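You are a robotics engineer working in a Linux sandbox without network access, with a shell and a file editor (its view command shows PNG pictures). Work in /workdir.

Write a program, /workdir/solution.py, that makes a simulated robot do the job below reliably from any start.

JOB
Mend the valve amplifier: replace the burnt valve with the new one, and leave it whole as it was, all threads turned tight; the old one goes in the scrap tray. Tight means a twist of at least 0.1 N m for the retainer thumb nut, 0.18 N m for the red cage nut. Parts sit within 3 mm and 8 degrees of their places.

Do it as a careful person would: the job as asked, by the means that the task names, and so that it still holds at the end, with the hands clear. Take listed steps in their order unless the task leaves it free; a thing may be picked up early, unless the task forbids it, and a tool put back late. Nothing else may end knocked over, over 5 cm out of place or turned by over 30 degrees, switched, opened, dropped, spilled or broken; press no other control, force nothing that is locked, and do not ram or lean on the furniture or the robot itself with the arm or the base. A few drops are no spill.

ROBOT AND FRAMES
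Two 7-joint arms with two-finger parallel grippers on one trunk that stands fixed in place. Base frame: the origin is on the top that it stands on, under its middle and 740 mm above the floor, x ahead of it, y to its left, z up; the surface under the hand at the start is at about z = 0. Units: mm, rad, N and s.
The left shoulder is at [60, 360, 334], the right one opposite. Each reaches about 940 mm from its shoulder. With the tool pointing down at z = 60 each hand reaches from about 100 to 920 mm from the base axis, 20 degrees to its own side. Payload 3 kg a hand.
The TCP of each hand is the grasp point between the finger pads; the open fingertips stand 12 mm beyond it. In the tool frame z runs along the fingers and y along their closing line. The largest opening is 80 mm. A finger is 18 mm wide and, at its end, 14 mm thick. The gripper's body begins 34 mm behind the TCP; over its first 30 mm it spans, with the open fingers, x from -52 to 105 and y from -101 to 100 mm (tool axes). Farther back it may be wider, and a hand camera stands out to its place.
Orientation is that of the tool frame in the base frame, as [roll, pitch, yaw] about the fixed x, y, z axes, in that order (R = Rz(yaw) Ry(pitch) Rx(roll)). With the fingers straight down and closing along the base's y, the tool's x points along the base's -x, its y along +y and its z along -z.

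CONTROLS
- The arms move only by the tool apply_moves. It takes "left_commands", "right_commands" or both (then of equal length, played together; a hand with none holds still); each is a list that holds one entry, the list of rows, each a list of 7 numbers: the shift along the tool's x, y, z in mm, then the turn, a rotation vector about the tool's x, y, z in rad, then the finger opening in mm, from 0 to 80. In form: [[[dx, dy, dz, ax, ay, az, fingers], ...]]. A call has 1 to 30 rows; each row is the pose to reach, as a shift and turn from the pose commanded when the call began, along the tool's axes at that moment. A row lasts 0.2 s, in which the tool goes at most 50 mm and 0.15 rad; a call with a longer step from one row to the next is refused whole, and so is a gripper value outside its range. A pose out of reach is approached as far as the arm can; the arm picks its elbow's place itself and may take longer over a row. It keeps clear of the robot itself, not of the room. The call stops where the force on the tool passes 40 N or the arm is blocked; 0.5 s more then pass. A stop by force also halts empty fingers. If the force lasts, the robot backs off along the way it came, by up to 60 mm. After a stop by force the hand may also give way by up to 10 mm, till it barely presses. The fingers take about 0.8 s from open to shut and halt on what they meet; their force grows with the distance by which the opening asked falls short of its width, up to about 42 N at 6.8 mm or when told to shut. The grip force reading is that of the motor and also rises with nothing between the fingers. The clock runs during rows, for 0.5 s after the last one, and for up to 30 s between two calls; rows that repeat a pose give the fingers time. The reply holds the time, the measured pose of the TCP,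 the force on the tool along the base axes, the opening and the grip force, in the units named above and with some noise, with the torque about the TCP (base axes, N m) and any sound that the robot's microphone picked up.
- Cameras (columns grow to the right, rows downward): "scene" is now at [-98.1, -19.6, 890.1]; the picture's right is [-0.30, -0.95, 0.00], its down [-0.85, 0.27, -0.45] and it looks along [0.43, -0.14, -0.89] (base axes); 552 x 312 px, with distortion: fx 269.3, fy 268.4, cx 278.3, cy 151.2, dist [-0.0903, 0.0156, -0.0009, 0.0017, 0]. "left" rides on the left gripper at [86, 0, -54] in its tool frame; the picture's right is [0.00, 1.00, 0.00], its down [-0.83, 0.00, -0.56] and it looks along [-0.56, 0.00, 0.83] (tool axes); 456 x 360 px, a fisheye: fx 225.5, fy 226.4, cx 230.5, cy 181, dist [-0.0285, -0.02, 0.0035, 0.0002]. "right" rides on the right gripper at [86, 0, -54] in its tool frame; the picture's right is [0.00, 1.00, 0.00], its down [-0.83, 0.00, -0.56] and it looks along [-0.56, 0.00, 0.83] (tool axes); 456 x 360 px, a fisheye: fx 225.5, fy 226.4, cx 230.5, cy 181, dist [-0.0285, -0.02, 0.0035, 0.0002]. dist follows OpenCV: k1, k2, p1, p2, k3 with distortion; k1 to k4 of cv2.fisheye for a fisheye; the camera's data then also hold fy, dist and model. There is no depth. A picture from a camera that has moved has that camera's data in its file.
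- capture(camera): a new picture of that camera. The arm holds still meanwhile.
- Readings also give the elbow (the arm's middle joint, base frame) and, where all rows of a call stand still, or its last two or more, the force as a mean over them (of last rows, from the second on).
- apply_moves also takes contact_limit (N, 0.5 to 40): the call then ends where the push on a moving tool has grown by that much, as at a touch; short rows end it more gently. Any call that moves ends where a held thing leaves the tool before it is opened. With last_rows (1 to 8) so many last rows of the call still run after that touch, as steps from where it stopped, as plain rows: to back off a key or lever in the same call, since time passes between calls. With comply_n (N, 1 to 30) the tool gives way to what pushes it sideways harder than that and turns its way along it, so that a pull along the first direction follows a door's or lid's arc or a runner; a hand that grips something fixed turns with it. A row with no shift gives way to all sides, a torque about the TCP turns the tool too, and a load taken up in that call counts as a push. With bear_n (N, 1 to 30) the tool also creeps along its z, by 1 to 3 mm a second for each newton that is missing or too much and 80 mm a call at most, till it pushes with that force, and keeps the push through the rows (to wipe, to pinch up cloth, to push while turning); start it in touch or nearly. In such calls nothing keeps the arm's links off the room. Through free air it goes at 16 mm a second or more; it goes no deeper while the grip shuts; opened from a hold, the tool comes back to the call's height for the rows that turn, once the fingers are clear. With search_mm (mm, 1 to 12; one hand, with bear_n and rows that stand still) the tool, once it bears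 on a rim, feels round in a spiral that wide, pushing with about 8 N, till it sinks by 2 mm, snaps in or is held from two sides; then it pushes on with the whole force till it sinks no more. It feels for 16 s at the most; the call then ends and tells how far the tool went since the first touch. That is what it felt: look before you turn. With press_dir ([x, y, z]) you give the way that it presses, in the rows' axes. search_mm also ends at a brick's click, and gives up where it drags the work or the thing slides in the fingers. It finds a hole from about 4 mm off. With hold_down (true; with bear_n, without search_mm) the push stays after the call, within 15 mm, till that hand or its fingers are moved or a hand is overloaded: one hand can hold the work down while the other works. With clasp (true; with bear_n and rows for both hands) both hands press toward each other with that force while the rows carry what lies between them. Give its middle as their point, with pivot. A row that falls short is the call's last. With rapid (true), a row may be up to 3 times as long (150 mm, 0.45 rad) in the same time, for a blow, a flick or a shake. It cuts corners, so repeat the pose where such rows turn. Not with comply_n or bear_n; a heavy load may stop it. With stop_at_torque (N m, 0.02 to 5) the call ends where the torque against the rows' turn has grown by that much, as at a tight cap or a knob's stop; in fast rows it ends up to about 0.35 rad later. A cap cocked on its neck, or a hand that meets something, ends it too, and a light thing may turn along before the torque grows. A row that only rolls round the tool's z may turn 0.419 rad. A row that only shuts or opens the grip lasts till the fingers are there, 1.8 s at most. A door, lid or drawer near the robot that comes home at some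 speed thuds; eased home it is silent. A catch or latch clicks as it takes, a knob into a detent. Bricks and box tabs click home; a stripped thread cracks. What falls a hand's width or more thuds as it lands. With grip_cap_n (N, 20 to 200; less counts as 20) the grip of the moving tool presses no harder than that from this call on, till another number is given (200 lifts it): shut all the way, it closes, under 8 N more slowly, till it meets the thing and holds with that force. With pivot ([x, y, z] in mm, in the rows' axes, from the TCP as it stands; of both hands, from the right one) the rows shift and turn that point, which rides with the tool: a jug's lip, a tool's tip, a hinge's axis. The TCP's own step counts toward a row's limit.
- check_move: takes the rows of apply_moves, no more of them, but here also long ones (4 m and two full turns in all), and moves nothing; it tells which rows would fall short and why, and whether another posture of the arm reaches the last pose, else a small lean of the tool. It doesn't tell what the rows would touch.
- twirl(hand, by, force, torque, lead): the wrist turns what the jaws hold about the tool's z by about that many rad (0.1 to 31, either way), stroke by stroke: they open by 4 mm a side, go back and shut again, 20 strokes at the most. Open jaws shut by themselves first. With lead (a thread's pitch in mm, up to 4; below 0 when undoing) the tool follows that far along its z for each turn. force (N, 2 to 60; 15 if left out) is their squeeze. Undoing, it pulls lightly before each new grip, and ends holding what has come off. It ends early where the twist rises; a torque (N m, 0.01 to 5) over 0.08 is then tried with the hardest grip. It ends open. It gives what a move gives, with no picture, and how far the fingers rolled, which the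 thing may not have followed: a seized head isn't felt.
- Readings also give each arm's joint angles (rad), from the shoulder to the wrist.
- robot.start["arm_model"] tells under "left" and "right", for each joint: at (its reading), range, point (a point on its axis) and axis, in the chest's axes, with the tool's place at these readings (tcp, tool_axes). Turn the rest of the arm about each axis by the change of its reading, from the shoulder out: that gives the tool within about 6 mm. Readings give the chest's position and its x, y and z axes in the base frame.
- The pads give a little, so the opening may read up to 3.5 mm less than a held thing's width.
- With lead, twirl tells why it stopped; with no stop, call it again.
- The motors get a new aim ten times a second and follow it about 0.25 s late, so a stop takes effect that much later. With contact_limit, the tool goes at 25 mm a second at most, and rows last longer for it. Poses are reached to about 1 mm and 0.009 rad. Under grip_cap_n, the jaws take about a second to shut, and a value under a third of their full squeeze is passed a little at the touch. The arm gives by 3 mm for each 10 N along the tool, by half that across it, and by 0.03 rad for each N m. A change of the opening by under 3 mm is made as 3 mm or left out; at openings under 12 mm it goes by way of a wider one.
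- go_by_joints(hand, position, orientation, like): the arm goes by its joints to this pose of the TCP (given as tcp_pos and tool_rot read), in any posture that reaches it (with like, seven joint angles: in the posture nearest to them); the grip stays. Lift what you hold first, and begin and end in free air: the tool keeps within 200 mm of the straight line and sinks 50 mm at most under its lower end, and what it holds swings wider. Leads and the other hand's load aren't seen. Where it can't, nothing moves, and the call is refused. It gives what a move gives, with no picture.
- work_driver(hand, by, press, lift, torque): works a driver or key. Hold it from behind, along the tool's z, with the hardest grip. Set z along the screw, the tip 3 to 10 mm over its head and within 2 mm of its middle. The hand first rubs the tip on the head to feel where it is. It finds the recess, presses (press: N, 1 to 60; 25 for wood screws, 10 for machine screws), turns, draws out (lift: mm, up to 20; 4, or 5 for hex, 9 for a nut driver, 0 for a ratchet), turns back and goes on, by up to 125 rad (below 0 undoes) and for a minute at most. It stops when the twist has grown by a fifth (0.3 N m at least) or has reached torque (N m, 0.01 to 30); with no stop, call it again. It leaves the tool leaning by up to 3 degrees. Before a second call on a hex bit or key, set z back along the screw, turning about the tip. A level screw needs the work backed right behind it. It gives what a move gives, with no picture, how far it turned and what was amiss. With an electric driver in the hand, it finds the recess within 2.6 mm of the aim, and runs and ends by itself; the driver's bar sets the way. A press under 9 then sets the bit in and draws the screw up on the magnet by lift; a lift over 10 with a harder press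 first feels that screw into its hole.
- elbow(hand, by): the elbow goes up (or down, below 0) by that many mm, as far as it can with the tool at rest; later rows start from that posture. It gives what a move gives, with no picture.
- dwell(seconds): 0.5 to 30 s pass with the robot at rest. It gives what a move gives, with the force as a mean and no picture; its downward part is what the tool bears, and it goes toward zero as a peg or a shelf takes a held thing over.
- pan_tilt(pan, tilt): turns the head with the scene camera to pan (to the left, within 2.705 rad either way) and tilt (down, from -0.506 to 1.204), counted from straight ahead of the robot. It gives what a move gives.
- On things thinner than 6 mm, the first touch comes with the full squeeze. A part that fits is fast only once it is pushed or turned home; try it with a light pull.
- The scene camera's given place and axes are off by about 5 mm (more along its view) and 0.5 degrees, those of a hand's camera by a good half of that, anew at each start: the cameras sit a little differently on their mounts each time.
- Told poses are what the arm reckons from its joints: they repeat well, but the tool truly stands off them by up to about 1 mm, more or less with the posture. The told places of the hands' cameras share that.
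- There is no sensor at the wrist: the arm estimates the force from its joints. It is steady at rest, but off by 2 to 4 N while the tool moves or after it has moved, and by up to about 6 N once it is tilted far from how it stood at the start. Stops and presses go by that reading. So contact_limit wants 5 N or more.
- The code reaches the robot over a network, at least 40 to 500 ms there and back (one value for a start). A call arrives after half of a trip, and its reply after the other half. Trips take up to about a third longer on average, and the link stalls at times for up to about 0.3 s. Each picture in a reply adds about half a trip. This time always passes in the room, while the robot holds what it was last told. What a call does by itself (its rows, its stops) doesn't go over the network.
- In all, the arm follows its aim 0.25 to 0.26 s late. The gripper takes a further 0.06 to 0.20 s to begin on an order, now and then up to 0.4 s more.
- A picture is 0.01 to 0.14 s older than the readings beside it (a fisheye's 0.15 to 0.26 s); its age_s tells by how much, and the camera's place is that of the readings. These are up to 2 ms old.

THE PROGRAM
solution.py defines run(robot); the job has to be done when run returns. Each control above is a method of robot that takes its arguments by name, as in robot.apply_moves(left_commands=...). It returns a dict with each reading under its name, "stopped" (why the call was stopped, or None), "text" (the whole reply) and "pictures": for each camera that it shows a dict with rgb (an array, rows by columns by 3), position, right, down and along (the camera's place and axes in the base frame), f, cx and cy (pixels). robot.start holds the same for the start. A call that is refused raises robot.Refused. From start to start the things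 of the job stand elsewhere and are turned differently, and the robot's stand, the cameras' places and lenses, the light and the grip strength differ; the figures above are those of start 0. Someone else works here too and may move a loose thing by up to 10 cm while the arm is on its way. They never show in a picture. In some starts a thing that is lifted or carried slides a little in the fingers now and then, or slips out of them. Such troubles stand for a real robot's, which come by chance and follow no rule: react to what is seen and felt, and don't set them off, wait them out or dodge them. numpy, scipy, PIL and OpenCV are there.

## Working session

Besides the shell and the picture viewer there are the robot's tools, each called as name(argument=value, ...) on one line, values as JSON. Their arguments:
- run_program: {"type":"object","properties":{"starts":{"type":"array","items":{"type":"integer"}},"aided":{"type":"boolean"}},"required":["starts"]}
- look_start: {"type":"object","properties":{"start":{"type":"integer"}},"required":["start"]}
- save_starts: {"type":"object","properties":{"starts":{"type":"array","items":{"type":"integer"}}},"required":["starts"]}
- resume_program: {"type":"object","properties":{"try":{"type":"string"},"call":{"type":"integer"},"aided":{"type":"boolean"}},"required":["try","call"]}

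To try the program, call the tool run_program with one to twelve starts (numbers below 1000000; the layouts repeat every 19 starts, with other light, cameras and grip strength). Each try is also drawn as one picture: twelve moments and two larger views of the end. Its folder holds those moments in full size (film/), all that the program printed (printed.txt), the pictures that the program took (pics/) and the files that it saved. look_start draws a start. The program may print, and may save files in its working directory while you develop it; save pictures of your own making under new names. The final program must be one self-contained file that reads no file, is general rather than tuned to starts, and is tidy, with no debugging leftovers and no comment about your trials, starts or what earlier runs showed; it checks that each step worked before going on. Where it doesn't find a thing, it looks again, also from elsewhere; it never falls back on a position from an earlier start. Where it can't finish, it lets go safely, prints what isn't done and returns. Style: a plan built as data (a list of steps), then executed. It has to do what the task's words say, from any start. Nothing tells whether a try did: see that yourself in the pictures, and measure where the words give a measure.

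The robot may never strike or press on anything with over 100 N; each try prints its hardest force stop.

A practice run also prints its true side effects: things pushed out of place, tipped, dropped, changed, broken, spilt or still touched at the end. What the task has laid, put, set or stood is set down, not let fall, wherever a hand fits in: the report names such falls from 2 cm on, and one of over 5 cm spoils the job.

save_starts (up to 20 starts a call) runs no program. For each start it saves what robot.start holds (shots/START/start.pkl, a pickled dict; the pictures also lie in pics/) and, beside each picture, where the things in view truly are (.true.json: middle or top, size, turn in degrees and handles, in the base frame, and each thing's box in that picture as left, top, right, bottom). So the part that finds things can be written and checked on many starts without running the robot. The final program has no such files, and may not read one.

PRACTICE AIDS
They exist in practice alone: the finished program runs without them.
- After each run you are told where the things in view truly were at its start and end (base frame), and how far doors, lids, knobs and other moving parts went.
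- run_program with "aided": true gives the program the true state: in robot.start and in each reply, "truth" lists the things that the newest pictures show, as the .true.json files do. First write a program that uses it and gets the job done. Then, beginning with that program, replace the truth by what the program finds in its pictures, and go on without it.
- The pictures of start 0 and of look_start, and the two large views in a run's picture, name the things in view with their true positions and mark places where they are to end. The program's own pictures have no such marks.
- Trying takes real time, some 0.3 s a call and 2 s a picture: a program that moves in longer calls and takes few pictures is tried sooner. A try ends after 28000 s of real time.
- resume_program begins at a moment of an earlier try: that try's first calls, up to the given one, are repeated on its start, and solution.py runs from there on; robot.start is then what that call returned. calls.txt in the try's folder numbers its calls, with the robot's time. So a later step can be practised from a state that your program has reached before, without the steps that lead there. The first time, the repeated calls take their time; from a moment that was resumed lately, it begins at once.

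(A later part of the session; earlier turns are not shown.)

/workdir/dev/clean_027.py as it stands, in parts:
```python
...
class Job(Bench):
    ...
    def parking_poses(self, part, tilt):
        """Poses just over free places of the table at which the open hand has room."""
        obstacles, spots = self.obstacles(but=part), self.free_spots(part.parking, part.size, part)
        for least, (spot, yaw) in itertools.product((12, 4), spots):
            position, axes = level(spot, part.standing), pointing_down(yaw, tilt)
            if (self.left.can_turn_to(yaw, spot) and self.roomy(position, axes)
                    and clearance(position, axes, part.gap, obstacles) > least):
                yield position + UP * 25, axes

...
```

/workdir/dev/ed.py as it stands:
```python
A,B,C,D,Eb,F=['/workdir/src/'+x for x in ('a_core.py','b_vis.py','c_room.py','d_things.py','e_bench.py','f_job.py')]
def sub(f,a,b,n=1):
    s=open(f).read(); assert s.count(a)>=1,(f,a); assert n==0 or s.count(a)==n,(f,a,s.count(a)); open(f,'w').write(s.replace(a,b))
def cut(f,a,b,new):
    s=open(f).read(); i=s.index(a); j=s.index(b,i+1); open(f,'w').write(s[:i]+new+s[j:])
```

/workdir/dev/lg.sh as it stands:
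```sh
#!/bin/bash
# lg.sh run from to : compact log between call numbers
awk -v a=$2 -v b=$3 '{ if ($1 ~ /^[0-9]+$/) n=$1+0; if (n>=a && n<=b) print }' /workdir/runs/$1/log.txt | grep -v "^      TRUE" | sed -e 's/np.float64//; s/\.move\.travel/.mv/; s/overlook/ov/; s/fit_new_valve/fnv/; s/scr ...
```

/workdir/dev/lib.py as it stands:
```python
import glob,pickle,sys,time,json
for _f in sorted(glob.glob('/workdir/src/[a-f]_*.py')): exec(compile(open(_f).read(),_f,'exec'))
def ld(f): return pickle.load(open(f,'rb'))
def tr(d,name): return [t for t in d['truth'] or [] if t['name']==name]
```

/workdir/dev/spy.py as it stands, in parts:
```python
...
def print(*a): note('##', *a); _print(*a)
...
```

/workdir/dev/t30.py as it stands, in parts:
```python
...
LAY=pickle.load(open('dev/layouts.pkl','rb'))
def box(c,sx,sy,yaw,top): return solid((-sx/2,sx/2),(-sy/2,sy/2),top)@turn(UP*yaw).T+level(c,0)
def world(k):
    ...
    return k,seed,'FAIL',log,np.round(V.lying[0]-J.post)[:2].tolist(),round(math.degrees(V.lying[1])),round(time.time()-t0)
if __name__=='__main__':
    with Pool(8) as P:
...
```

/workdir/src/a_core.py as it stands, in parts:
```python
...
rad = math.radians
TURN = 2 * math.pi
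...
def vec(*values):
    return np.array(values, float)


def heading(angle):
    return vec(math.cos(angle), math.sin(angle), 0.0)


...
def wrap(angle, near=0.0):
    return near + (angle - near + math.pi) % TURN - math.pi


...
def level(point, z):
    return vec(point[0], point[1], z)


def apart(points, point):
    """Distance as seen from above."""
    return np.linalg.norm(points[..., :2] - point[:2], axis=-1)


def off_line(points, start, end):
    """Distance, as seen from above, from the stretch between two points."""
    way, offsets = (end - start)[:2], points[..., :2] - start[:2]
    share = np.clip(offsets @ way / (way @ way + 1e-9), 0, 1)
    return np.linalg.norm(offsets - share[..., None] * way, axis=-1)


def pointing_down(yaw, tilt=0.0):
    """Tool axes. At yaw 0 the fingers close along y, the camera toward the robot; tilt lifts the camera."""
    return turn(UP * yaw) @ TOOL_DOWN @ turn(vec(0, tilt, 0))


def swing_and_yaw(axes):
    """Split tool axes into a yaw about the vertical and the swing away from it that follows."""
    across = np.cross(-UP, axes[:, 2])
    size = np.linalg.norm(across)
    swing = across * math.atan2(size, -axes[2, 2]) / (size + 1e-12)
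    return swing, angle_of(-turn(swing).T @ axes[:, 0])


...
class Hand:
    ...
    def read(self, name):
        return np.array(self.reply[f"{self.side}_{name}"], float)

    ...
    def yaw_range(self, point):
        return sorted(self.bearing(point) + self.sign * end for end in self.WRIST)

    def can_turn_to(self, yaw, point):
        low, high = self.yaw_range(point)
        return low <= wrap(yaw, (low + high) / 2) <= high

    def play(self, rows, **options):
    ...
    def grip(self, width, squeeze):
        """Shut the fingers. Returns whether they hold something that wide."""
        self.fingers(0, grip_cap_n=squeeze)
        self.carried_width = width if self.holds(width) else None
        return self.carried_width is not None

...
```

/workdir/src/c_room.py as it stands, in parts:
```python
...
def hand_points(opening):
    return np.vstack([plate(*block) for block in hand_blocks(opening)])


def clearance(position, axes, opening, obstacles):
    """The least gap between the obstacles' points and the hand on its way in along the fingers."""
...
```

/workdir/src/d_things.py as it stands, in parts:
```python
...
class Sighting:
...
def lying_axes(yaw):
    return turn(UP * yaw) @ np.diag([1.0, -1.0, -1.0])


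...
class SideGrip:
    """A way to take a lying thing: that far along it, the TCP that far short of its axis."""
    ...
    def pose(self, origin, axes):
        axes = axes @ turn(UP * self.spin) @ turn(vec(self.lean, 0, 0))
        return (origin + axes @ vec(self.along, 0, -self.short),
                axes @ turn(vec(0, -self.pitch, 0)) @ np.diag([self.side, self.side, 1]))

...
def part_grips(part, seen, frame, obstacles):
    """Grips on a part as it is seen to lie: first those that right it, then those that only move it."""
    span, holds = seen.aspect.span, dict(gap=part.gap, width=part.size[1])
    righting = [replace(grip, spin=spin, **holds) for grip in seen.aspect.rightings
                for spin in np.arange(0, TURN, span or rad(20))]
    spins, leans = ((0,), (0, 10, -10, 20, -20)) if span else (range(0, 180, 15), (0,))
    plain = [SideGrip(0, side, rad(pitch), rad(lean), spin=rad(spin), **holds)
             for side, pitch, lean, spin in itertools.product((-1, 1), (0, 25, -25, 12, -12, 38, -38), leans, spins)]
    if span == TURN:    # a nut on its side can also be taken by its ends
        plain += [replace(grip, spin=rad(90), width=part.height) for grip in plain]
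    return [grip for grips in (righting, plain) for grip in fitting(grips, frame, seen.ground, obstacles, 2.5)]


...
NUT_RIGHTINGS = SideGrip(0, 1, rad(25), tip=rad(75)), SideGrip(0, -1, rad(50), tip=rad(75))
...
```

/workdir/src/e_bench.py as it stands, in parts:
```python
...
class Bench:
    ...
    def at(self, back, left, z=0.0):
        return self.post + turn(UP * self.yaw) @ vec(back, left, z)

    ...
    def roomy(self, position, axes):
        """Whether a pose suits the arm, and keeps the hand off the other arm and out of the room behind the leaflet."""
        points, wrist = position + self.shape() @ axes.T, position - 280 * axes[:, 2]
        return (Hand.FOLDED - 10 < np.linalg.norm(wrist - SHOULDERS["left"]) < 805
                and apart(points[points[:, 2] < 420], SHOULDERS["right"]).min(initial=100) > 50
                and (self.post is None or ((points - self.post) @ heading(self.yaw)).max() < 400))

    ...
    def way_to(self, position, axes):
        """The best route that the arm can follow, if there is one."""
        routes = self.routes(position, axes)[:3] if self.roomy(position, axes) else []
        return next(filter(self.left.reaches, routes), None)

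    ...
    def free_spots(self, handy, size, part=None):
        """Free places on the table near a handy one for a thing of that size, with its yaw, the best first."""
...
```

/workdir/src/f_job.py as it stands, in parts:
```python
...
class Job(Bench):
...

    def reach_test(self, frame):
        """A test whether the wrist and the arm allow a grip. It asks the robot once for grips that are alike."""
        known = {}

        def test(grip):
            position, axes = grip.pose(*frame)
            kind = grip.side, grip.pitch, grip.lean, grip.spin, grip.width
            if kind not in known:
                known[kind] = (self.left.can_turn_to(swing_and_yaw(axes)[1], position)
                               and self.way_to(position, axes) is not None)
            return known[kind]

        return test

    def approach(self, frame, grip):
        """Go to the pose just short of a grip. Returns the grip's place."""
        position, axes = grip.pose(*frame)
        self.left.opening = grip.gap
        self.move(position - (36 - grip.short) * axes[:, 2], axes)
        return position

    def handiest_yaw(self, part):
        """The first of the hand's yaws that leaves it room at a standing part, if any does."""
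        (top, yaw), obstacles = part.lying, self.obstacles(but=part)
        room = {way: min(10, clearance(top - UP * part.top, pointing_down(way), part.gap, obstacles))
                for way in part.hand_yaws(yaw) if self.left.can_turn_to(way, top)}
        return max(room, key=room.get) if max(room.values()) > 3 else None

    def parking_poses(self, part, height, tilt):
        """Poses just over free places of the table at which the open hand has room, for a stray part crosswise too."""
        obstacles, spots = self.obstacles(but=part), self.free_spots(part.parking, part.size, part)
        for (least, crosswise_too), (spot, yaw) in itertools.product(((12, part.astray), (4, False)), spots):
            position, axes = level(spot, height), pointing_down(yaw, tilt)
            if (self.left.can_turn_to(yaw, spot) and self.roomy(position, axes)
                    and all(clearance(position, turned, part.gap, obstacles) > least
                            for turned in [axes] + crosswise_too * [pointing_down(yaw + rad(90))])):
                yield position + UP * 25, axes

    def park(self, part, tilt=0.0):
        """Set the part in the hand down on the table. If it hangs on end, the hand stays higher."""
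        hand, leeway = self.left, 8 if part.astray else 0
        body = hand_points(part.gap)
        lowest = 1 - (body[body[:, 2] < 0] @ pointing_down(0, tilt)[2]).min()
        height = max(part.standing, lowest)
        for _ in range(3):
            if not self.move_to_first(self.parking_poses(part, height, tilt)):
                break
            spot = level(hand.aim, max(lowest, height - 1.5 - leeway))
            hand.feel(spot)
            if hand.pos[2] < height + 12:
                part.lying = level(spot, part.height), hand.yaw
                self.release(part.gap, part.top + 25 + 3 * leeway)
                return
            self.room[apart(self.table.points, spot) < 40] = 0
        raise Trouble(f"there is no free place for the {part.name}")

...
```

```bash
cd /workdir; dev/lg.sh 030_start26 236 300 250 | grep -v "sightings\|PIC" | grep -B7 -A2 "Mishap" | cut -c1-250 | head -40; grep CHECK runs/030_start26/log.txt | cut -c1-260 | tail -12
```

```text
244 trial.tip_drop.locate.retrieve.outer.approach.move.reaches CHECK left hand would fall short: row 9 (row 9: joint 1 7 at its end (1 is at the shoulder); short by 4.0 mm and 0.017 rad; another posture of the arm reaches the la
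245 trial.tip_drop.locate.retrieve.outer.approach.move.reaches CHECK left hand would fall short: row 9 (row 9: joint 1 7 at its end (1 is at the shoulder); short by 4.0 mm and 0.017 rad; another posture of the arm reaches the la
246 trial.tip_drop.locate.retrieve.outer.approach.move.reaches CHECK left hand would fall short: row 9 (row 9: joint 1 7 at its end (1 is at the shoulder); short by 4.0 mm and 0.017 rad; another posture of the arm reaches the la
247 trial.tip_drop.locate.retrieve.outer.approach.move.reaches CHECK left hand would fall short: row 9 (row 9: joint 1 7 at its end (1 is at the shoulder); short by 4.0 mm and 0.017 rad; another posture of the arm reaches the la
248 t933 trial.tip_drop.locate.retrieve.outer.approach.move L [384.5 433.1 138.3] yaw 66 tilt 10 F [-0.5 -0.2 0.7] Tz -0.07 w 37.8 0.0   
249 t935 trial.tip_drop.locate.retrieve.outer.approach.move L [385.6 417.1 85.8] yaw 89 tilt 11 F [0.0 -0.6 0.7] Tz -0.05 w 37.8 0.1   
      TEXT left hand out of reach approached as far as the arm can: row 6 (row 6: joint 1 7 at its end (1 is at the shoulder); short by 4.0 mm and 0.017 rad) | left joints allow a turn about the tool's z of: [5.585 0.0]
## Mishap: the left arm falls short.
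250 t936 trial.free_hands.fingers L [385.5 417.3 85.8] yaw 89 tilt 12 F [-0.3 -0.8 1.2] Tz -0.07 w 49.8 0.1   
251 t938 trial.free_hands.back_off L [385.0 410.8 115.4] yaw 89 tilt 12 F [0.7 -0.7 1.2] Tz -0.08 w 49.8 0.1   
--
269 trial.tip_drop.locate.retrieve.outer.approach.move.reaches CHECK left hand would fall short: row 10 (row 10: joint 1 7 at its end (1 is at the shoulder); short by 10.0 mm and 0.017 rad; another posture of the arm reaches the
270 trial.tip_drop.locate.retrieve.outer.approach.move.reaches CHECK left hand would fall short: row 10 (row 10: joint 1 7 at its end (1 is at the shoulder); short by 10.0 mm and 0.017 rad; another posture of the arm reaches the
271 trial.tip_drop.locate.retrieve.outer.approach.move.reaches CHECK left hand would fall short: row 10 (row 10: joint 1 7 at its end (1 is at the shoulder); short by 10.0 mm and 0.017 rad; another posture of the arm reaches the
272 trial.tip_drop.locate.retrieve.outer.approach.move.reaches CHECK left hand would fall short: row 10 (row 10: joint 1 7 at its end (1 is at the shoulder); short by 10.0 mm and 0.017 rad; another posture of the arm reaches the
273 trial.tip_drop.locate.retrieve.outer.approach.move.reaches CHECK left hand would fall short: row 10 (row 10: joint 1 7 at its end (1 is at the shoulder); short by 10.0 mm and 0.017 rad; another posture of the arm reaches the
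274 t967 trial.tip_drop.locate.retrieve.outer.approach.move L [384.8 432.8 137.7] yaw 69 tilt 10 F [-0.1 -0.1 0.3] Tz 0.03 w 37.8 0.0   
275 t969 trial.tip_drop.locate.retrieve.outer.approach.move L [385.5 417.4 90.6] yaw 91 tilt 12 F [-0.5 -1.3 1.6] Tz -0.15 w 37.8 0.0   
## Mishap: the left arm falls short.
276 t970 trial.free_hands.fingers L [385.4 417.3 90.8] yaw 91 tilt 12 F [-0.5 -1.4 1.5] Tz -0.17 w 49.8 0.0   
277 t972 trial.free_hands.back_off L [385.2 411.0 120.7] yaw 91 tilt 12 F [-0.8 0.5 0.6] Tz -0.17 w 49.8 0.2   
--
292 trial.tip_drop.locate.retrieve.outer.approach.move.reaches CHECK left hand would fall short: row 13 14 (row 13: joint 1 7 at its end (1 is at the shoulder); short by 12.0 mm and 0.017 rad; another posture of the arm reaches
293 trial.tip_drop.locate.retrieve.outer.approach.move.reaches CHECK left hand would fall short: row 13 14 (row 13: joint 1 7 at its end (1 is at the shoulder); short by 12.0 mm and 0.017 rad; another posture of the arm reaches
294 trial.tip_drop.locate.retrieve.outer.approach.move.reaches CHECK left hand would fall short: row 13 14 (row 13: joint 1 7 at its end (1 is at the shoulder); short by 13.0 mm and 0.017 rad; another posture of the arm reaches
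295 trial.tip_drop.locate.retrieve.outer.approach.move.reaches CHECK left hand would fall short: row 13 (row 13: joint 1 7 at its end (1 is at the shoulder); short by 11.0 mm and 0.017 rad; another posture of the arm reaches the
296 trial.tip_drop.locate.retrieve.outer.approach.move.reaches CHECK left hand would fall short: row 13 14 (row 13: joint 1 7 at its end (1 is at the shoulder); short by 13.0 mm and 0.017 rad; another posture of the arm reaches
297 t998 trial.tip_drop.locate.retrieve.outer.approach.move L [436.1 428.4 154.6] yaw -26 tilt 6 F [0.8 0.1 0.2] Tz -0.16 w 37.8 0.0   
298 t1002 trial.tip_drop.locate.retrieve.outer.approach.move L [386.6 417.2 94.4] yaw 92 tilt 11 F [-0.2 0.1 1.6] Tz -0.06 w 37.8 0.0   
## Mishap: the left arm falls short.
299 t1003 trial.free_hands.fingers L [386.4 417.3 94.5] yaw 92 tilt 11 F [-0.1 0.2 1.7] Tz -0.07 w 49.8 0.1   
300 t1005 trial.free_hands.back_off L [386.4 411.7 124.0] yaw 92 tilt 11 F [0.2 -1.0 0.6] Tz 0.04 w 49.8 0.1   
272 trial.tip_drop.locate.retrieve.outer.approach.move.reaches CHECK left hand would fall short: row 10 (row 10: joint 1, 7 at its end (1 is at the shoulder); short by 10.0 mm and 0.017 rad; another posture of the arm reaches the
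273 trial.tip_drop.locate.retrieve.outer.approach.move.reaches CHECK left hand would fall short: row 10 (row 10: joint 1, 7 at its end (1 is at the shoulder); short by 10.0 mm and 0.017 rad; another posture of the arm reaches the
292 trial.tip_drop.locate.retrieve.outer.approach.move.reaches CHECK left hand would fall short: row 13, 14 (row 13: joint 1, 7 at its end (1 is at the shoulder); short by 12.0 mm and 0.017 rad; another posture of the arm reaches
293 trial.tip_drop.locate.retrieve.outer.approach.move.reaches CHECK left hand would fall short: row 13, 14 (row 13: joint 1, 7 at its end (1 is at the shoulder); short by 12.0 mm and 0.017 rad; another posture of the arm reaches
294 trial.tip_drop.locate.retrieve.outer.approach.move.reaches CHECK left hand would fall short: row 13, 14 (row 13: joint 1, 7 at its end (1 is at the shoulder); short by 13.0 mm and 0.017 rad; another posture of the arm reaches
295 trial.tip_drop.locate.retrieve.outer.approach.move.reaches CHECK left hand would fall short: row 13 (row 13: joint 1, 7 at its end (1 is at the shoulder); short by 11.0 mm and 0.017 rad; another posture of the arm reaches the
296 trial.tip_drop.locate.retrieve.outer.approach.move.reaches CHECK left hand would fall short: row 13, 14 (row 13: joint 1, 7 at its end (1 is at the shoulder); short by 13.0 mm and 0.017 rad; another posture of the arm reaches
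315 trial.tip_drop.locate.retrieve.outer.approach.move.reaches CHECK left hand would fall short: row 13, 14 (row 13: joint 1, 7 at its end (1 is at the shoulder); short by 12.0 mm and 0.017 rad; another posture of the arm reaches
316 trial.tip_drop.locate.retrieve.outer.approach.move.reaches CHECK left hand would fall short: row 13, 14 (row 13: joint 1, 7 at its end (1 is at the shoulder); short by 12.0 mm and 0.017 rad; another posture of the arm reaches
317 trial.tip_drop.locate.retrieve.outer.approach.move.reaches CHECK left hand would fall short: row 13, 14 (row 13: joint 1, 7 at its end (1 is at the shoulder); short by 13.0 mm and 0.017 rad; another posture of the arm reaches
318 trial.tip_drop.locate.retrieve.outer.approach.move.reaches CHECK left hand would fall short: row 13 (row 13: joint 1, 7 at its end (1 is at the shoulder); short by 11.0 mm and 0.017 rad; another posture of the arm reaches the
319 trial.tip_drop.locate.retrieve.outer.approach.move.reaches CHECK left hand would fall short: row 13, 14 (row 13: joint 1, 7 at its end (1 is at the shoulder); short by 13.0 mm and 0.017 rad; another posture of the arm reaches
```

```bash
cd /workdir; cat > /tmp/e.py <<'EOF'
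exec(open('/workdir/dev/ed.py').read())
sub(A,'''    def can_turn_to(self, yaw, point):
        low, high = self.yaw_range(point)
        return low <= wrap(yaw, (low + high) / 2) <= high
''','''    def can_turn_to(self, yaw, point, stretch=0.0):
        low, high = self.yaw_range(point)
        return low - stretch <= wrap(yaw, (low + high) / 2) <= high + stretch
''')
sub(D,'''    spins, leans = ((0,), (0, 10, -10, 20, -20)) if span else (range(0, 180, 15), (0,))
    plain = [SideGrip(0, side, rad(pitch), rad(lean), spin=rad(spin), **holds)
             for side, pitch, lean, spin in itertools.product((-1, 1), (0, 25, -25, 12, -12, 38, -38), leans, spins)]
    if span == TURN:    # a nut on its side can also be taken by its ends
        plain += [replace(grip, spin=rad(90), width=part.height) for grip in plain]
''','''    spins, leans = ((0, 12, -12), (0, 10, -10, 20, -20)) if span else (range(0, 180, 15), (0,))
    plain = [SideGrip(0, side, rad(pitch), rad(lean), spin=rad(spin), **holds) for spin, side, pitch, lean
             in itertools.product(spins, (-1, 1), (0, 25, -25, 12, -12, 38, -38, 50, -50), leans)]
    if span == TURN:    # a nut that has fallen over can also be taken by its ends
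        plain += [replace(grip, spin=grip.spin + rad(90), width=part.height) for grip in plain]
''')
cut(F,'''    def reach_test(''','''    def approach(''','''    def reach_test(self, frame, stretch=0.0):
        """A test whether the wrist and the arm allow a grip. It asks the robot once for grips that are alike."""
        known = {}

        def test(grip):
            position, axes = grip.pose(*frame)
            kind = grip.side, grip.pitch, grip.lean, grip.spin, grip.width
            if kind not in known:
                known[kind] = (self.left.can_turn_to(swing_and_yaw(axes)[1], position, stretch)
                               and all(self.way_to(position - back * axes[:, 2], axes) for back in (0, 36)))
            return known[kind]

        return test

''')
cut(F,'''    def parking_poses(''','''    def park(''','''    def parking_poses(self, part, height, tilt, next_grips):
        """Poses just over free places of the table at which the open hand has room; if it can be, for a next grip too."""
        obstacles, spots = self.obstacles(but=part), self.free_spots(part.parking, part.size, part)

        def suits(spot, yaw, tilt, least):
            position, axes = level(spot, height), pointing_down(yaw, tilt)
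            return (self.left.can_turn_to(yaw, spot) and self.roomy(position, axes)
                    and clearance(position, axes, part.gap, obstacles) > least)

        for (least, grips), (spot, yaw) in itertools.product(((12, next_grips), (4, next_grips), (4, [])), spots):
            if suits(spot, yaw, tilt, least) and (not grips or any(
                    suits(spot, yaw + turned, slant, least) for turned, slant in grips)):
                yield level(spot, height + 25), pointing_down(yaw, tilt)

''')
EOF
python3 /tmp/e.py; sed -n '/def parking_poses/,/def locate(/p' src/f_job.py
```

```text
    def parking_poses(self, part, height, tilt, next_grips):
        """Poses just over free places of the table at which the open hand has room; if it can be, for a next grip too."""
        obstacles, spots = self.obstacles(but=part), self.free_spots(part.parking, part.size, part)

        def suits(spot, yaw, tilt, least):
            position, axes = level(spot, height), pointing_down(yaw, tilt)
            return (self.left.can_turn_to(yaw, spot) and self.roomy(position, axes)
                    and clearance(position, axes, part.gap, obstacles) > least)

        for (least, grips), (spot, yaw) in itertools.product(((12, next_grips), (4, next_grips), (4, [])), spots):
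            if suits(spot, yaw, tilt, least) and (not grips or any(
                    suits(spot, yaw + turned, slant, least) for turned, slant in grips)):
                yield level(spot, height + 25), pointing_down(yaw, tilt)

    def park(self, part, tilt=0.0):
        """Set the part in the hand down on the table. If it hangs on end, the hand stays higher."""
        hand, leeway = self.left, 8 if part.astray else 0
        body = hand_points(part.gap)
        lowest = 1 - (body[body[:, 2] < 0] @ pointing_down(0, tilt)[2]).min()
        height = max(part.standing, lowest)
        for _ in range(3):
            if not self.move_to_first(self.parking_poses(part, height, tilt)):
                break
            spot = level(hand.aim, max(lowest, height - 1.5 - leeway))
            hand.feel(spot)
            if hand.pos[2] < height + 12:
                part.lying = level(spot, part.height), hand.yaw
                self.release(part.gap, part.top + 25 + 3 * leeway)
                return
            self.room[apart(self.table.points, spot) < 40] = 0
        raise Trouble(f"there is no free place for the {part.name}")

    def retrieve(self, part):
        """Find a part that has strayed. Unless it sits in its place or stands in the open, set it down anew."""
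        seen = self.seek(part, self.round_about(part), self.GROUNDS)
        yaw = part.lying[1]
        if isinstance(part, Cover):
            yaw += wrap(2 * (seen.yaw - yaw)) / 2
            if seen.ground > 2:     # only on the table does its height tell which way up it is
                seen.aspect = part.aspects[0]
        elif not seen.aspect.rightings and self.upside_down(part, seen.position):
            seen.aspect = replace(seen.aspect, rightings=NUT_RIGHTINGS)
        part.lying = level(seen.position, seen.ground + part.height), yaw
        if not seen.aspect.rightings:
            if apart(seen.position, self.at(0, part.seat)) < 4 and -4 < seen.ground + part.standing - part.seated < 10:
                part.lying, part.astray = None, False
                return
            if seen.ground < 2 and self.handiest_yaw(part) is not None and self.glance_at(part, 8):
                part.astray = False
                return
        frame = level(seen.position, seen.ground + seen.aspect.middle), lying_axes(seen.yaw)
        grip = next(filter(self.reach_test(frame), part_grips(part, seen, frame, self.obstacles(but=part))), None)
        if not grip:
            raise Trouble(f"there is no room for the fingers at the {part.name}")
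        self.close_on(part, self.approach(frame, grip), grip.width, deeper=7 * (seen.ground > 2))
        self.lift(part, 30)
        self.park(part, grip.side * (grip.tip - grip.pitch))

    def locate(self, part):
```

```bash
cd /workdir; cat > /tmp/e.py <<'EOF'
exec(open('/workdir/dev/ed.py').read())
sub(F,'''        """Poses just over free places of the table at which the open hand has room; if it can be, for a next grip too."""
''','''        """Poses just over free places of the table at which the open hand has room.
        First come those with room for one of the next grips too, each given as a turn and a tilt."""
''')
sub(F,'def park(self, part, tilt=0.0):','def park(self, part, tilt=0.0, next_grips=()):')
sub(F,'(4, [])), spots)','(4, ())), spots)')
sub(F,'self.parking_poses(part, height, tilt)','self.parking_poses(part, height, tilt, next_grips)')
sub(F,'''        frame = level(seen.position, seen.ground + seen.aspect.middle), lying_axes(seen.yaw)
        grip = next(filter(self.reach_test(frame), part_grips(part, seen, frame, self.obstacles(but=part))), None)
''','''        self.set_down_anew(part, seen)

    def set_down_anew(self, part, seen):
        """Take a stray part as it lies, tip it toward upright if the hand has room for that, and park it."""
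        frame = level(seen.position, seen.ground + seen.aspect.middle), lying_axes(seen.yaw)
        grips = part_grips(part, seen, frame, self.obstacles(but=part))
        grip = next(filter(self.reach_test(frame, rad(20)), grips), None)
''')
sub(F,'''        self.park(part, grip.side * (grip.tip - grip.pitch))
''','''        on_end = not seen.aspect.span
        next_grips = [(grip.spin * (not on_end) + math.pi * (then.side != grip.side), -then.side * then.pitch)
                      for then in seen.aspect.rightings if on_end or not grip.tip]
        self.park(part, grip.side * (grip.tip - grip.pitch), next_grips or [(0, 0)])
''')
EOF
python3 /tmp/e.py; cat dev/t37.py | head -40
```

```text
src=open('dev/t30.py').read(); exec(src[:src.index('def sim(')])
for k in sorted(LAY):
    J,_=world(k); T=LAY[k][2]; t=T.get('scrap tray') or T.get('scrap') or dict(centre=J.at(30,260).tolist(),yaw=-90); c=vec(*(t.get('centre') or t['top']))
    J.tray_rim=box(c,104,124,rad(t['yaw']),31)
    class Tb: lookup=lambda s,r,p: np.full(len(p),100.)
    J.table=Tb(); out=[]
    for p in J.parts.values(): p.lying=None
    for n in ('red cage nut','cage','outer thumb nut','inner thumb nut','retainer'):
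        p=J.parts[n]; J.load=p; J.left.opening=0
        pose=next(J.parking_poses(p,0.0),None)
        if pose is None: out.append(n+' NONE'); continue
        yaw=swing_and_yaw(pose[1])[1]; p.lying=level(pose[0],p.height),yaw
        out.append('%s%s y%d d%d'%(n[:3],np.round(pose[0]-J.post)[:2].astype(int).tolist(),round(math.degrees(yaw)),apart(J.leaflets[J.leaflets[:,2]>230],pose[0]).min()))
    J.load=None
    print(k,' '.join(out),[n[:3] for n,p in J.parts.items() if p.lying and J.handiest_yaw(p) is None])
```

```bash
cd /workdir; sed -n '1,/^def sim(/p' dev/t30.py
```

```text
exec(open('dev/lib.py').read())
import random
from multiprocessing import Pool
class R: start={'left_tcp_pos':[0,0,0],'left_tool_rot':[0,0,0],'right_tcp_pos':[0,0,0],'right_tool_rot':[0,0,0]}
LAY=pickle.load(open('dev/layouts.pkl','rb'))
def box(c,sx,sy,yaw,top): return solid((-sx/2,sx/2),(-sy/2,sy/2),top)@turn(UP*yaw).T+level(c,0)
def world(k):
    N,_,T=LAY[k]; J=Job(R()); J.post=level(N,0); J.yaw=0.0; J.burnt.fitted=False
    for p in J.parts.values(): p.lying=level(J.at(*p.parking[:2]),p.height),p.parking[2]
    lf=T['leaflet']; a=rad(lf['yaw']+90); c=level(lf['centre'],0)
    feet=np.array([c-(99-d)*heading(a)+s*heading(a+rad(90)) for s in np.arange(-214,215,12) for d in (0,12,24)])
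    J.leaflets=columns(feet,265,0.33*heading(0))
    b=T.get('valve holding block'); b=(vec(*b['centre']),rad(b['yaw'])) if b else (J.at(12,-207),0)
    wood=[box(b[0],62,62,b[1],21),box(J.at(27,-397),244,194,0,21),box(J.at(27,-397),210,160,0,49)]
    v=T['new valve']; J.new.lying=level(v['centre'],15),rad(v['yaw']+84)
    return J,np.vstack([J.obstacles()]+wood)
def sim(a):
```

```bash
cd /workdir; cat > dev/t45.py <<'EOF'
src=open('dev/t30.py').read(); exec(src[:src.index('def sim(')])
def parked(k):
    J,_=world(k); T=LAY[k][2]; t=T.get('scrap tray') or T.get('scrap') or dict(centre=J.at(30,260).tolist(),yaw=-90); c=vec(*(t.get('centre') or t['top']))
    J.tray=level(c,4); J.tray_rim=box(c,104,124,rad(t['yaw']),31)
    class Tb: lookup=lambda s,r,p: np.minimum(100.,J.post[1]+600-p[:,1])
    J.table=Tb()
    for p in J.parts.values(): p.lying=None
    return J
def put(J,p,tilt=0.0,nxt=()):
    J.load=p; J.left.opening=0
    body=hand_points(p.gap); lowest=1-(body[body[:,2]<0]@pointing_down(0,tilt)[2]).min()
    pose=next(J.parking_poses(p,max(p.standing,lowest),tilt,nxt),None); J.load=None
    if pose is None: return None
    yaw=swing_and_yaw(pose[1])[1]; p.lying=level(pose[0],p.height),yaw
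    return yaw
def sim(a):
    k,seed=a; rng=random.Random(seed); J=parked(k)
    J.way_to=lambda pos,ax: [1] if J.roomy(pos,ax) else None
    for n in ('red cage nut','cage','outer thumb nut','inner thumb nut','retainer'): put(J,J.parts[n])
    name=rng.choice(['outer thumb nut','inner thumb nut','retainer','red cage nut']); p=J.parts[name]
    if name=='red cage nut':
        for o in J.parts.values():
            if o is not p: o.lying=None
    mode=sys.argv[2]
    for _ in range(100):
        pos=p.lying[0]+rng.uniform(*((50,100) if mode=='moved' else (0,60)))*heading(rng.uniform(0,TURN)); yaw=p.lying[1]+(rng.uniform(-.5,.5) if mode=='moved' else rng.uniform(-3,3))
        sp=pos+np.linspace(-.5,.5,9)[:,None]*(p.size[0]-p.size[1])*heading(yaw)
        if off_line(J.obstacles(but=p)[J.obstacles(but=p)[:,2]<20],sp[0],sp[-1]).min()>p.size[1]/2+3 and apart(J.parts['cage'].lying[0] if J.parts['cage'].lying else pos+99,pos)>1 and apart(pos,J.tray)>70:
            c=J.parts['cage']
            if not c.lying or off_line(pos,c.lying[0]-100*heading(c.lying[1]),c.lying[0]+100*heading(c.lying[1]))>30: break
    state='up' if mode=='moved' else rng.choice(['inv'] if name=='retainer' else ['inv','side','lean']); hist=[state]; p.astray=True; start=np.round(pos-J.post)[:2].tolist(),round(math.degrees(yaw))
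    for r in range(8):
        asp={'up':p.aspects[0],'inv':p.aspects[1] if name=='retainer' else replace(p.aspects[0],rightings=NUT_RIGHTINGS),'side':p.aspects[1],'lean':p.aspects[-1]}[state]
        p.lying=level(pos,p.height),yaw
        if state=='up' and J.handiest_yaw(p) is not None: return 'ok',k,name,hist
        seen=Sighting(1,level(pos,asp.height),yaw,asp); got={}
        J.close_on=lambda *a,**kw:None; J.lift=lambda *a:None
        def approach(frame,grip): got['g']=grip
        def park(part,tilt,nxt): got['yaw']=put(J,part,tilt,nxt)
        J.approach,J.park=approach,park
        try: J.set_down_anew(p,seen)
        except Trouble: return 'noroom',k,name,hist,start
        if got['yaw'] is None: return 'nospot',k,name,hist,start
        g=got['g']; pos=p.lying[0]; yaw=got['yaw']+math.pi*(g.side==1)+(rad(90) if asp.span and g.spin>1 and not g.tip else 0)
        if g.tip:
            state='side' if not asp.span else 'up'; pos=pos+(-30 if name=='retainer' else 8)*heading(yaw)
        hist.append(state)
    return 'loop',k,name,hist,start
if __name__=='__main__':
    import collections
    with Pool(2) as P: out=P.map(sim,[(k,1000*k+i) for k in sorted(LAY) for i in range(int(sys.argv[1]))])
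    print(collections.Counter((o[0],len(o[3])) for o in out))
    for o in out:
        if o[0]!='ok': print(o)
EOF
time python3 dev/t45.py 6 moved; time python3 dev/t45.py 6 fell
```

```text
Counter({('ok', 1): 91, ('ok', 2): 14, ('noroom', 1): 9})
('noroom', 1, 'outer thumb nut', ['up'], ([173.0, 468.0], -65))
('noroom', 3, 'retainer', ['up'], ([317.0, 452.0], -73))
('noroom', 5, 'retainer', ['up'], ([356.0, 407.0], -75))
('noroom', 7, 'outer thumb nut', ['up'], ([106.0, 299.0], -80))
('noroom', 11, 'outer thumb nut', ['up'], ([159.0, 476.0], -112))
('noroom', 13, 'retainer', ['up'], ([176.0, 302.0], -77))
('noroom', 13, 'retainer', ['up'], ([263.0, 322.0], -85))
('noroom', 14, 'inner thumb nut', ['up'], ([167.0, 478.0], -71))
('noroom', 18, 'retainer', ['up'], ([325.0, 419.0], 117))
Counter({('ok', 2): 36, ('ok', 3): 29, ('loop', 9): 22, ('ok', 4): 15, ('noroom', 1): 6, ('nospot', 1): 2, ('ok', 5): 1, ('nospot', 2): 1, ('ok', 6): 1, ('ok', 7): 1})
('loop', 0, 'retainer', ['inv', 'inv', 'inv', 'inv', 'inv', 'inv', 'inv', 'inv', 'inv'], ([277.0, 342.0], 62))
('nospot', 3, 'retainer', ['inv'], ([291.0, 418.0], 14))
('loop', 5, 'retainer', ['inv', 'inv', 'inv', 'inv', 'inv', 'inv', 'inv', 'inv', 'inv'], ([262.0, 347.0], -67))
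('loop', 5, 'retainer', ['inv', 'inv', 'inv', 'inv', 'inv', 'inv', 'inv', 'inv', 'inv'], ([316.0, 397.0], 0))
('loop', 5, 'retainer', ['inv', 'inv', 'inv', 'inv', 'inv', 'inv', 'inv', 'inv', 'inv'], ([237.0, 431.0], -61))
('loop', 6, 'retainer', ['inv', 'inv', 'inv', 'inv', 'inv', 'inv', 'inv', 'inv', 'inv'], ([302.0, 360.0], -202))
('loop', 6, 'retainer', ['inv', 'inv', 'inv', 'inv', 'inv', 'inv', 'inv', 'inv', 'inv'], ([233.0, 340.0], -169))
('noroom', 6, 'retainer', ['inv'], ([318.0, 376.0], -93))
('loop', 7, 'retainer', ['inv', 'inv', 'inv', 'inv', 'inv', 'inv', 'inv', 'inv', 'inv'], ([263.0, 414.0], 60))
('loop', 7, 'outer thumb nut', ['inv', 'side', 'side', 'side', 'side', 'side', 'side', 'side', 'side'], ([172.0, 416.0], -134))
('loop', 8, 'retainer', ['inv', 'inv', 'inv', 'inv', 'inv', 'inv', 'inv', 'inv', 'inv'], ([263.0, 383.0], -153))
('loop', 8, 'retainer', ['inv', 'inv', 'inv', 'inv', 'inv', 'inv', 'inv', 'inv', 'inv'], ([254.0, 379.0], -30))
('loop', 9, 'retainer', ['inv', 'inv', 'inv', 'inv', 'inv', 'inv', 'inv', 'inv', 'inv'], ([285.0, 385.0], -76))
('noroom', 9, 'retainer', ['inv'], ([238.0, 357.0], -132))
('loop', 9, 'retainer', ['inv', 'inv', 'inv', 'inv', 'inv', 'inv', 'inv', 'inv', 'inv'], ([289.0, 395.0], -229))
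('loop', 10, 'retainer', ['inv', 'inv', 'inv', 'inv', 'inv', 'inv', 'inv', 'inv', 'inv'], ([244.0, 331.0], -19))
('loop', 10, 'retainer', ['inv', 'inv', 'inv', 'inv', 'inv', 'inv', 'inv', 'inv', 'inv'], ([268.0, 382.0], -117))
('nospot', 11, 'inner thumb nut', ['side', 'side'], ([146.0, 420.0], 100))
('noroom', 11, 'retainer', ['inv'], ([226.0, 454.0], 152))
('noroom', 12, 'retainer', ['inv'], ([245.0, 388.0], -85))
('loop', 12, 'retainer', ['inv', 'inv', 'inv', 'inv', 'inv', 'inv', 'inv', 'inv', 'inv'], ([258.0, 392.0], -229))
('loop', 13, 'outer thumb nut', ['side', 'side', 'side', 'side', 'side', 'side', 'side', 'side', 'side'], ([111.0, 390.0], -12))
('loop', 13, 'retainer', ['inv', 'inv', 'inv', 'inv', 'inv', 'inv', 'inv', 'inv', 'inv'], ([183.0, 345.0], -12))
('loop', 13, 'retainer', ['inv', 'inv', 'inv', 'inv', 'inv', 'inv', 'inv', 'inv', 'inv'], ([169.0, 368.0], -206))
('nospot', 13, 'inner thumb nut', ['inv'], ([146.0, 426.0], 27))
('loop', 14, 'outer thumb nut', ['inv', 'side', 'side', 'side', 'side', 'side', 'side', 'side', 'side'], ([160.0, 405.0], -83))
('noroom', 16, 'retainer', ['inv'], ([276.0, 444.0], 27))
('loop', 16, 'retainer', ['inv', 'inv', 'inv', 'inv', 'inv', 'inv', 'inv', 'inv', 'inv'], ([234.0, 337.0], -96))
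('noroom', 17, 'retainer', ['inv'], ([227.0, 453.0], -53))
('loop', 18, 'retainer', ['inv', 'inv', 'inv', 'inv', 'inv', 'inv', 'inv', 'inv', 'inv'], ([268.0, 430.0], -62))
('loop', 18, 'retainer', ['inv', 'inv', 'inv', 'inv', 'inv', 'inv', 'inv', 'inv', 'inv'], ([278.0, 428.0], 249))
real	0m58.183s
user	1m43.776s
sys	0m8.402s

real	3m42.626s
user	5m8.837s
sys	2m8.827s
```

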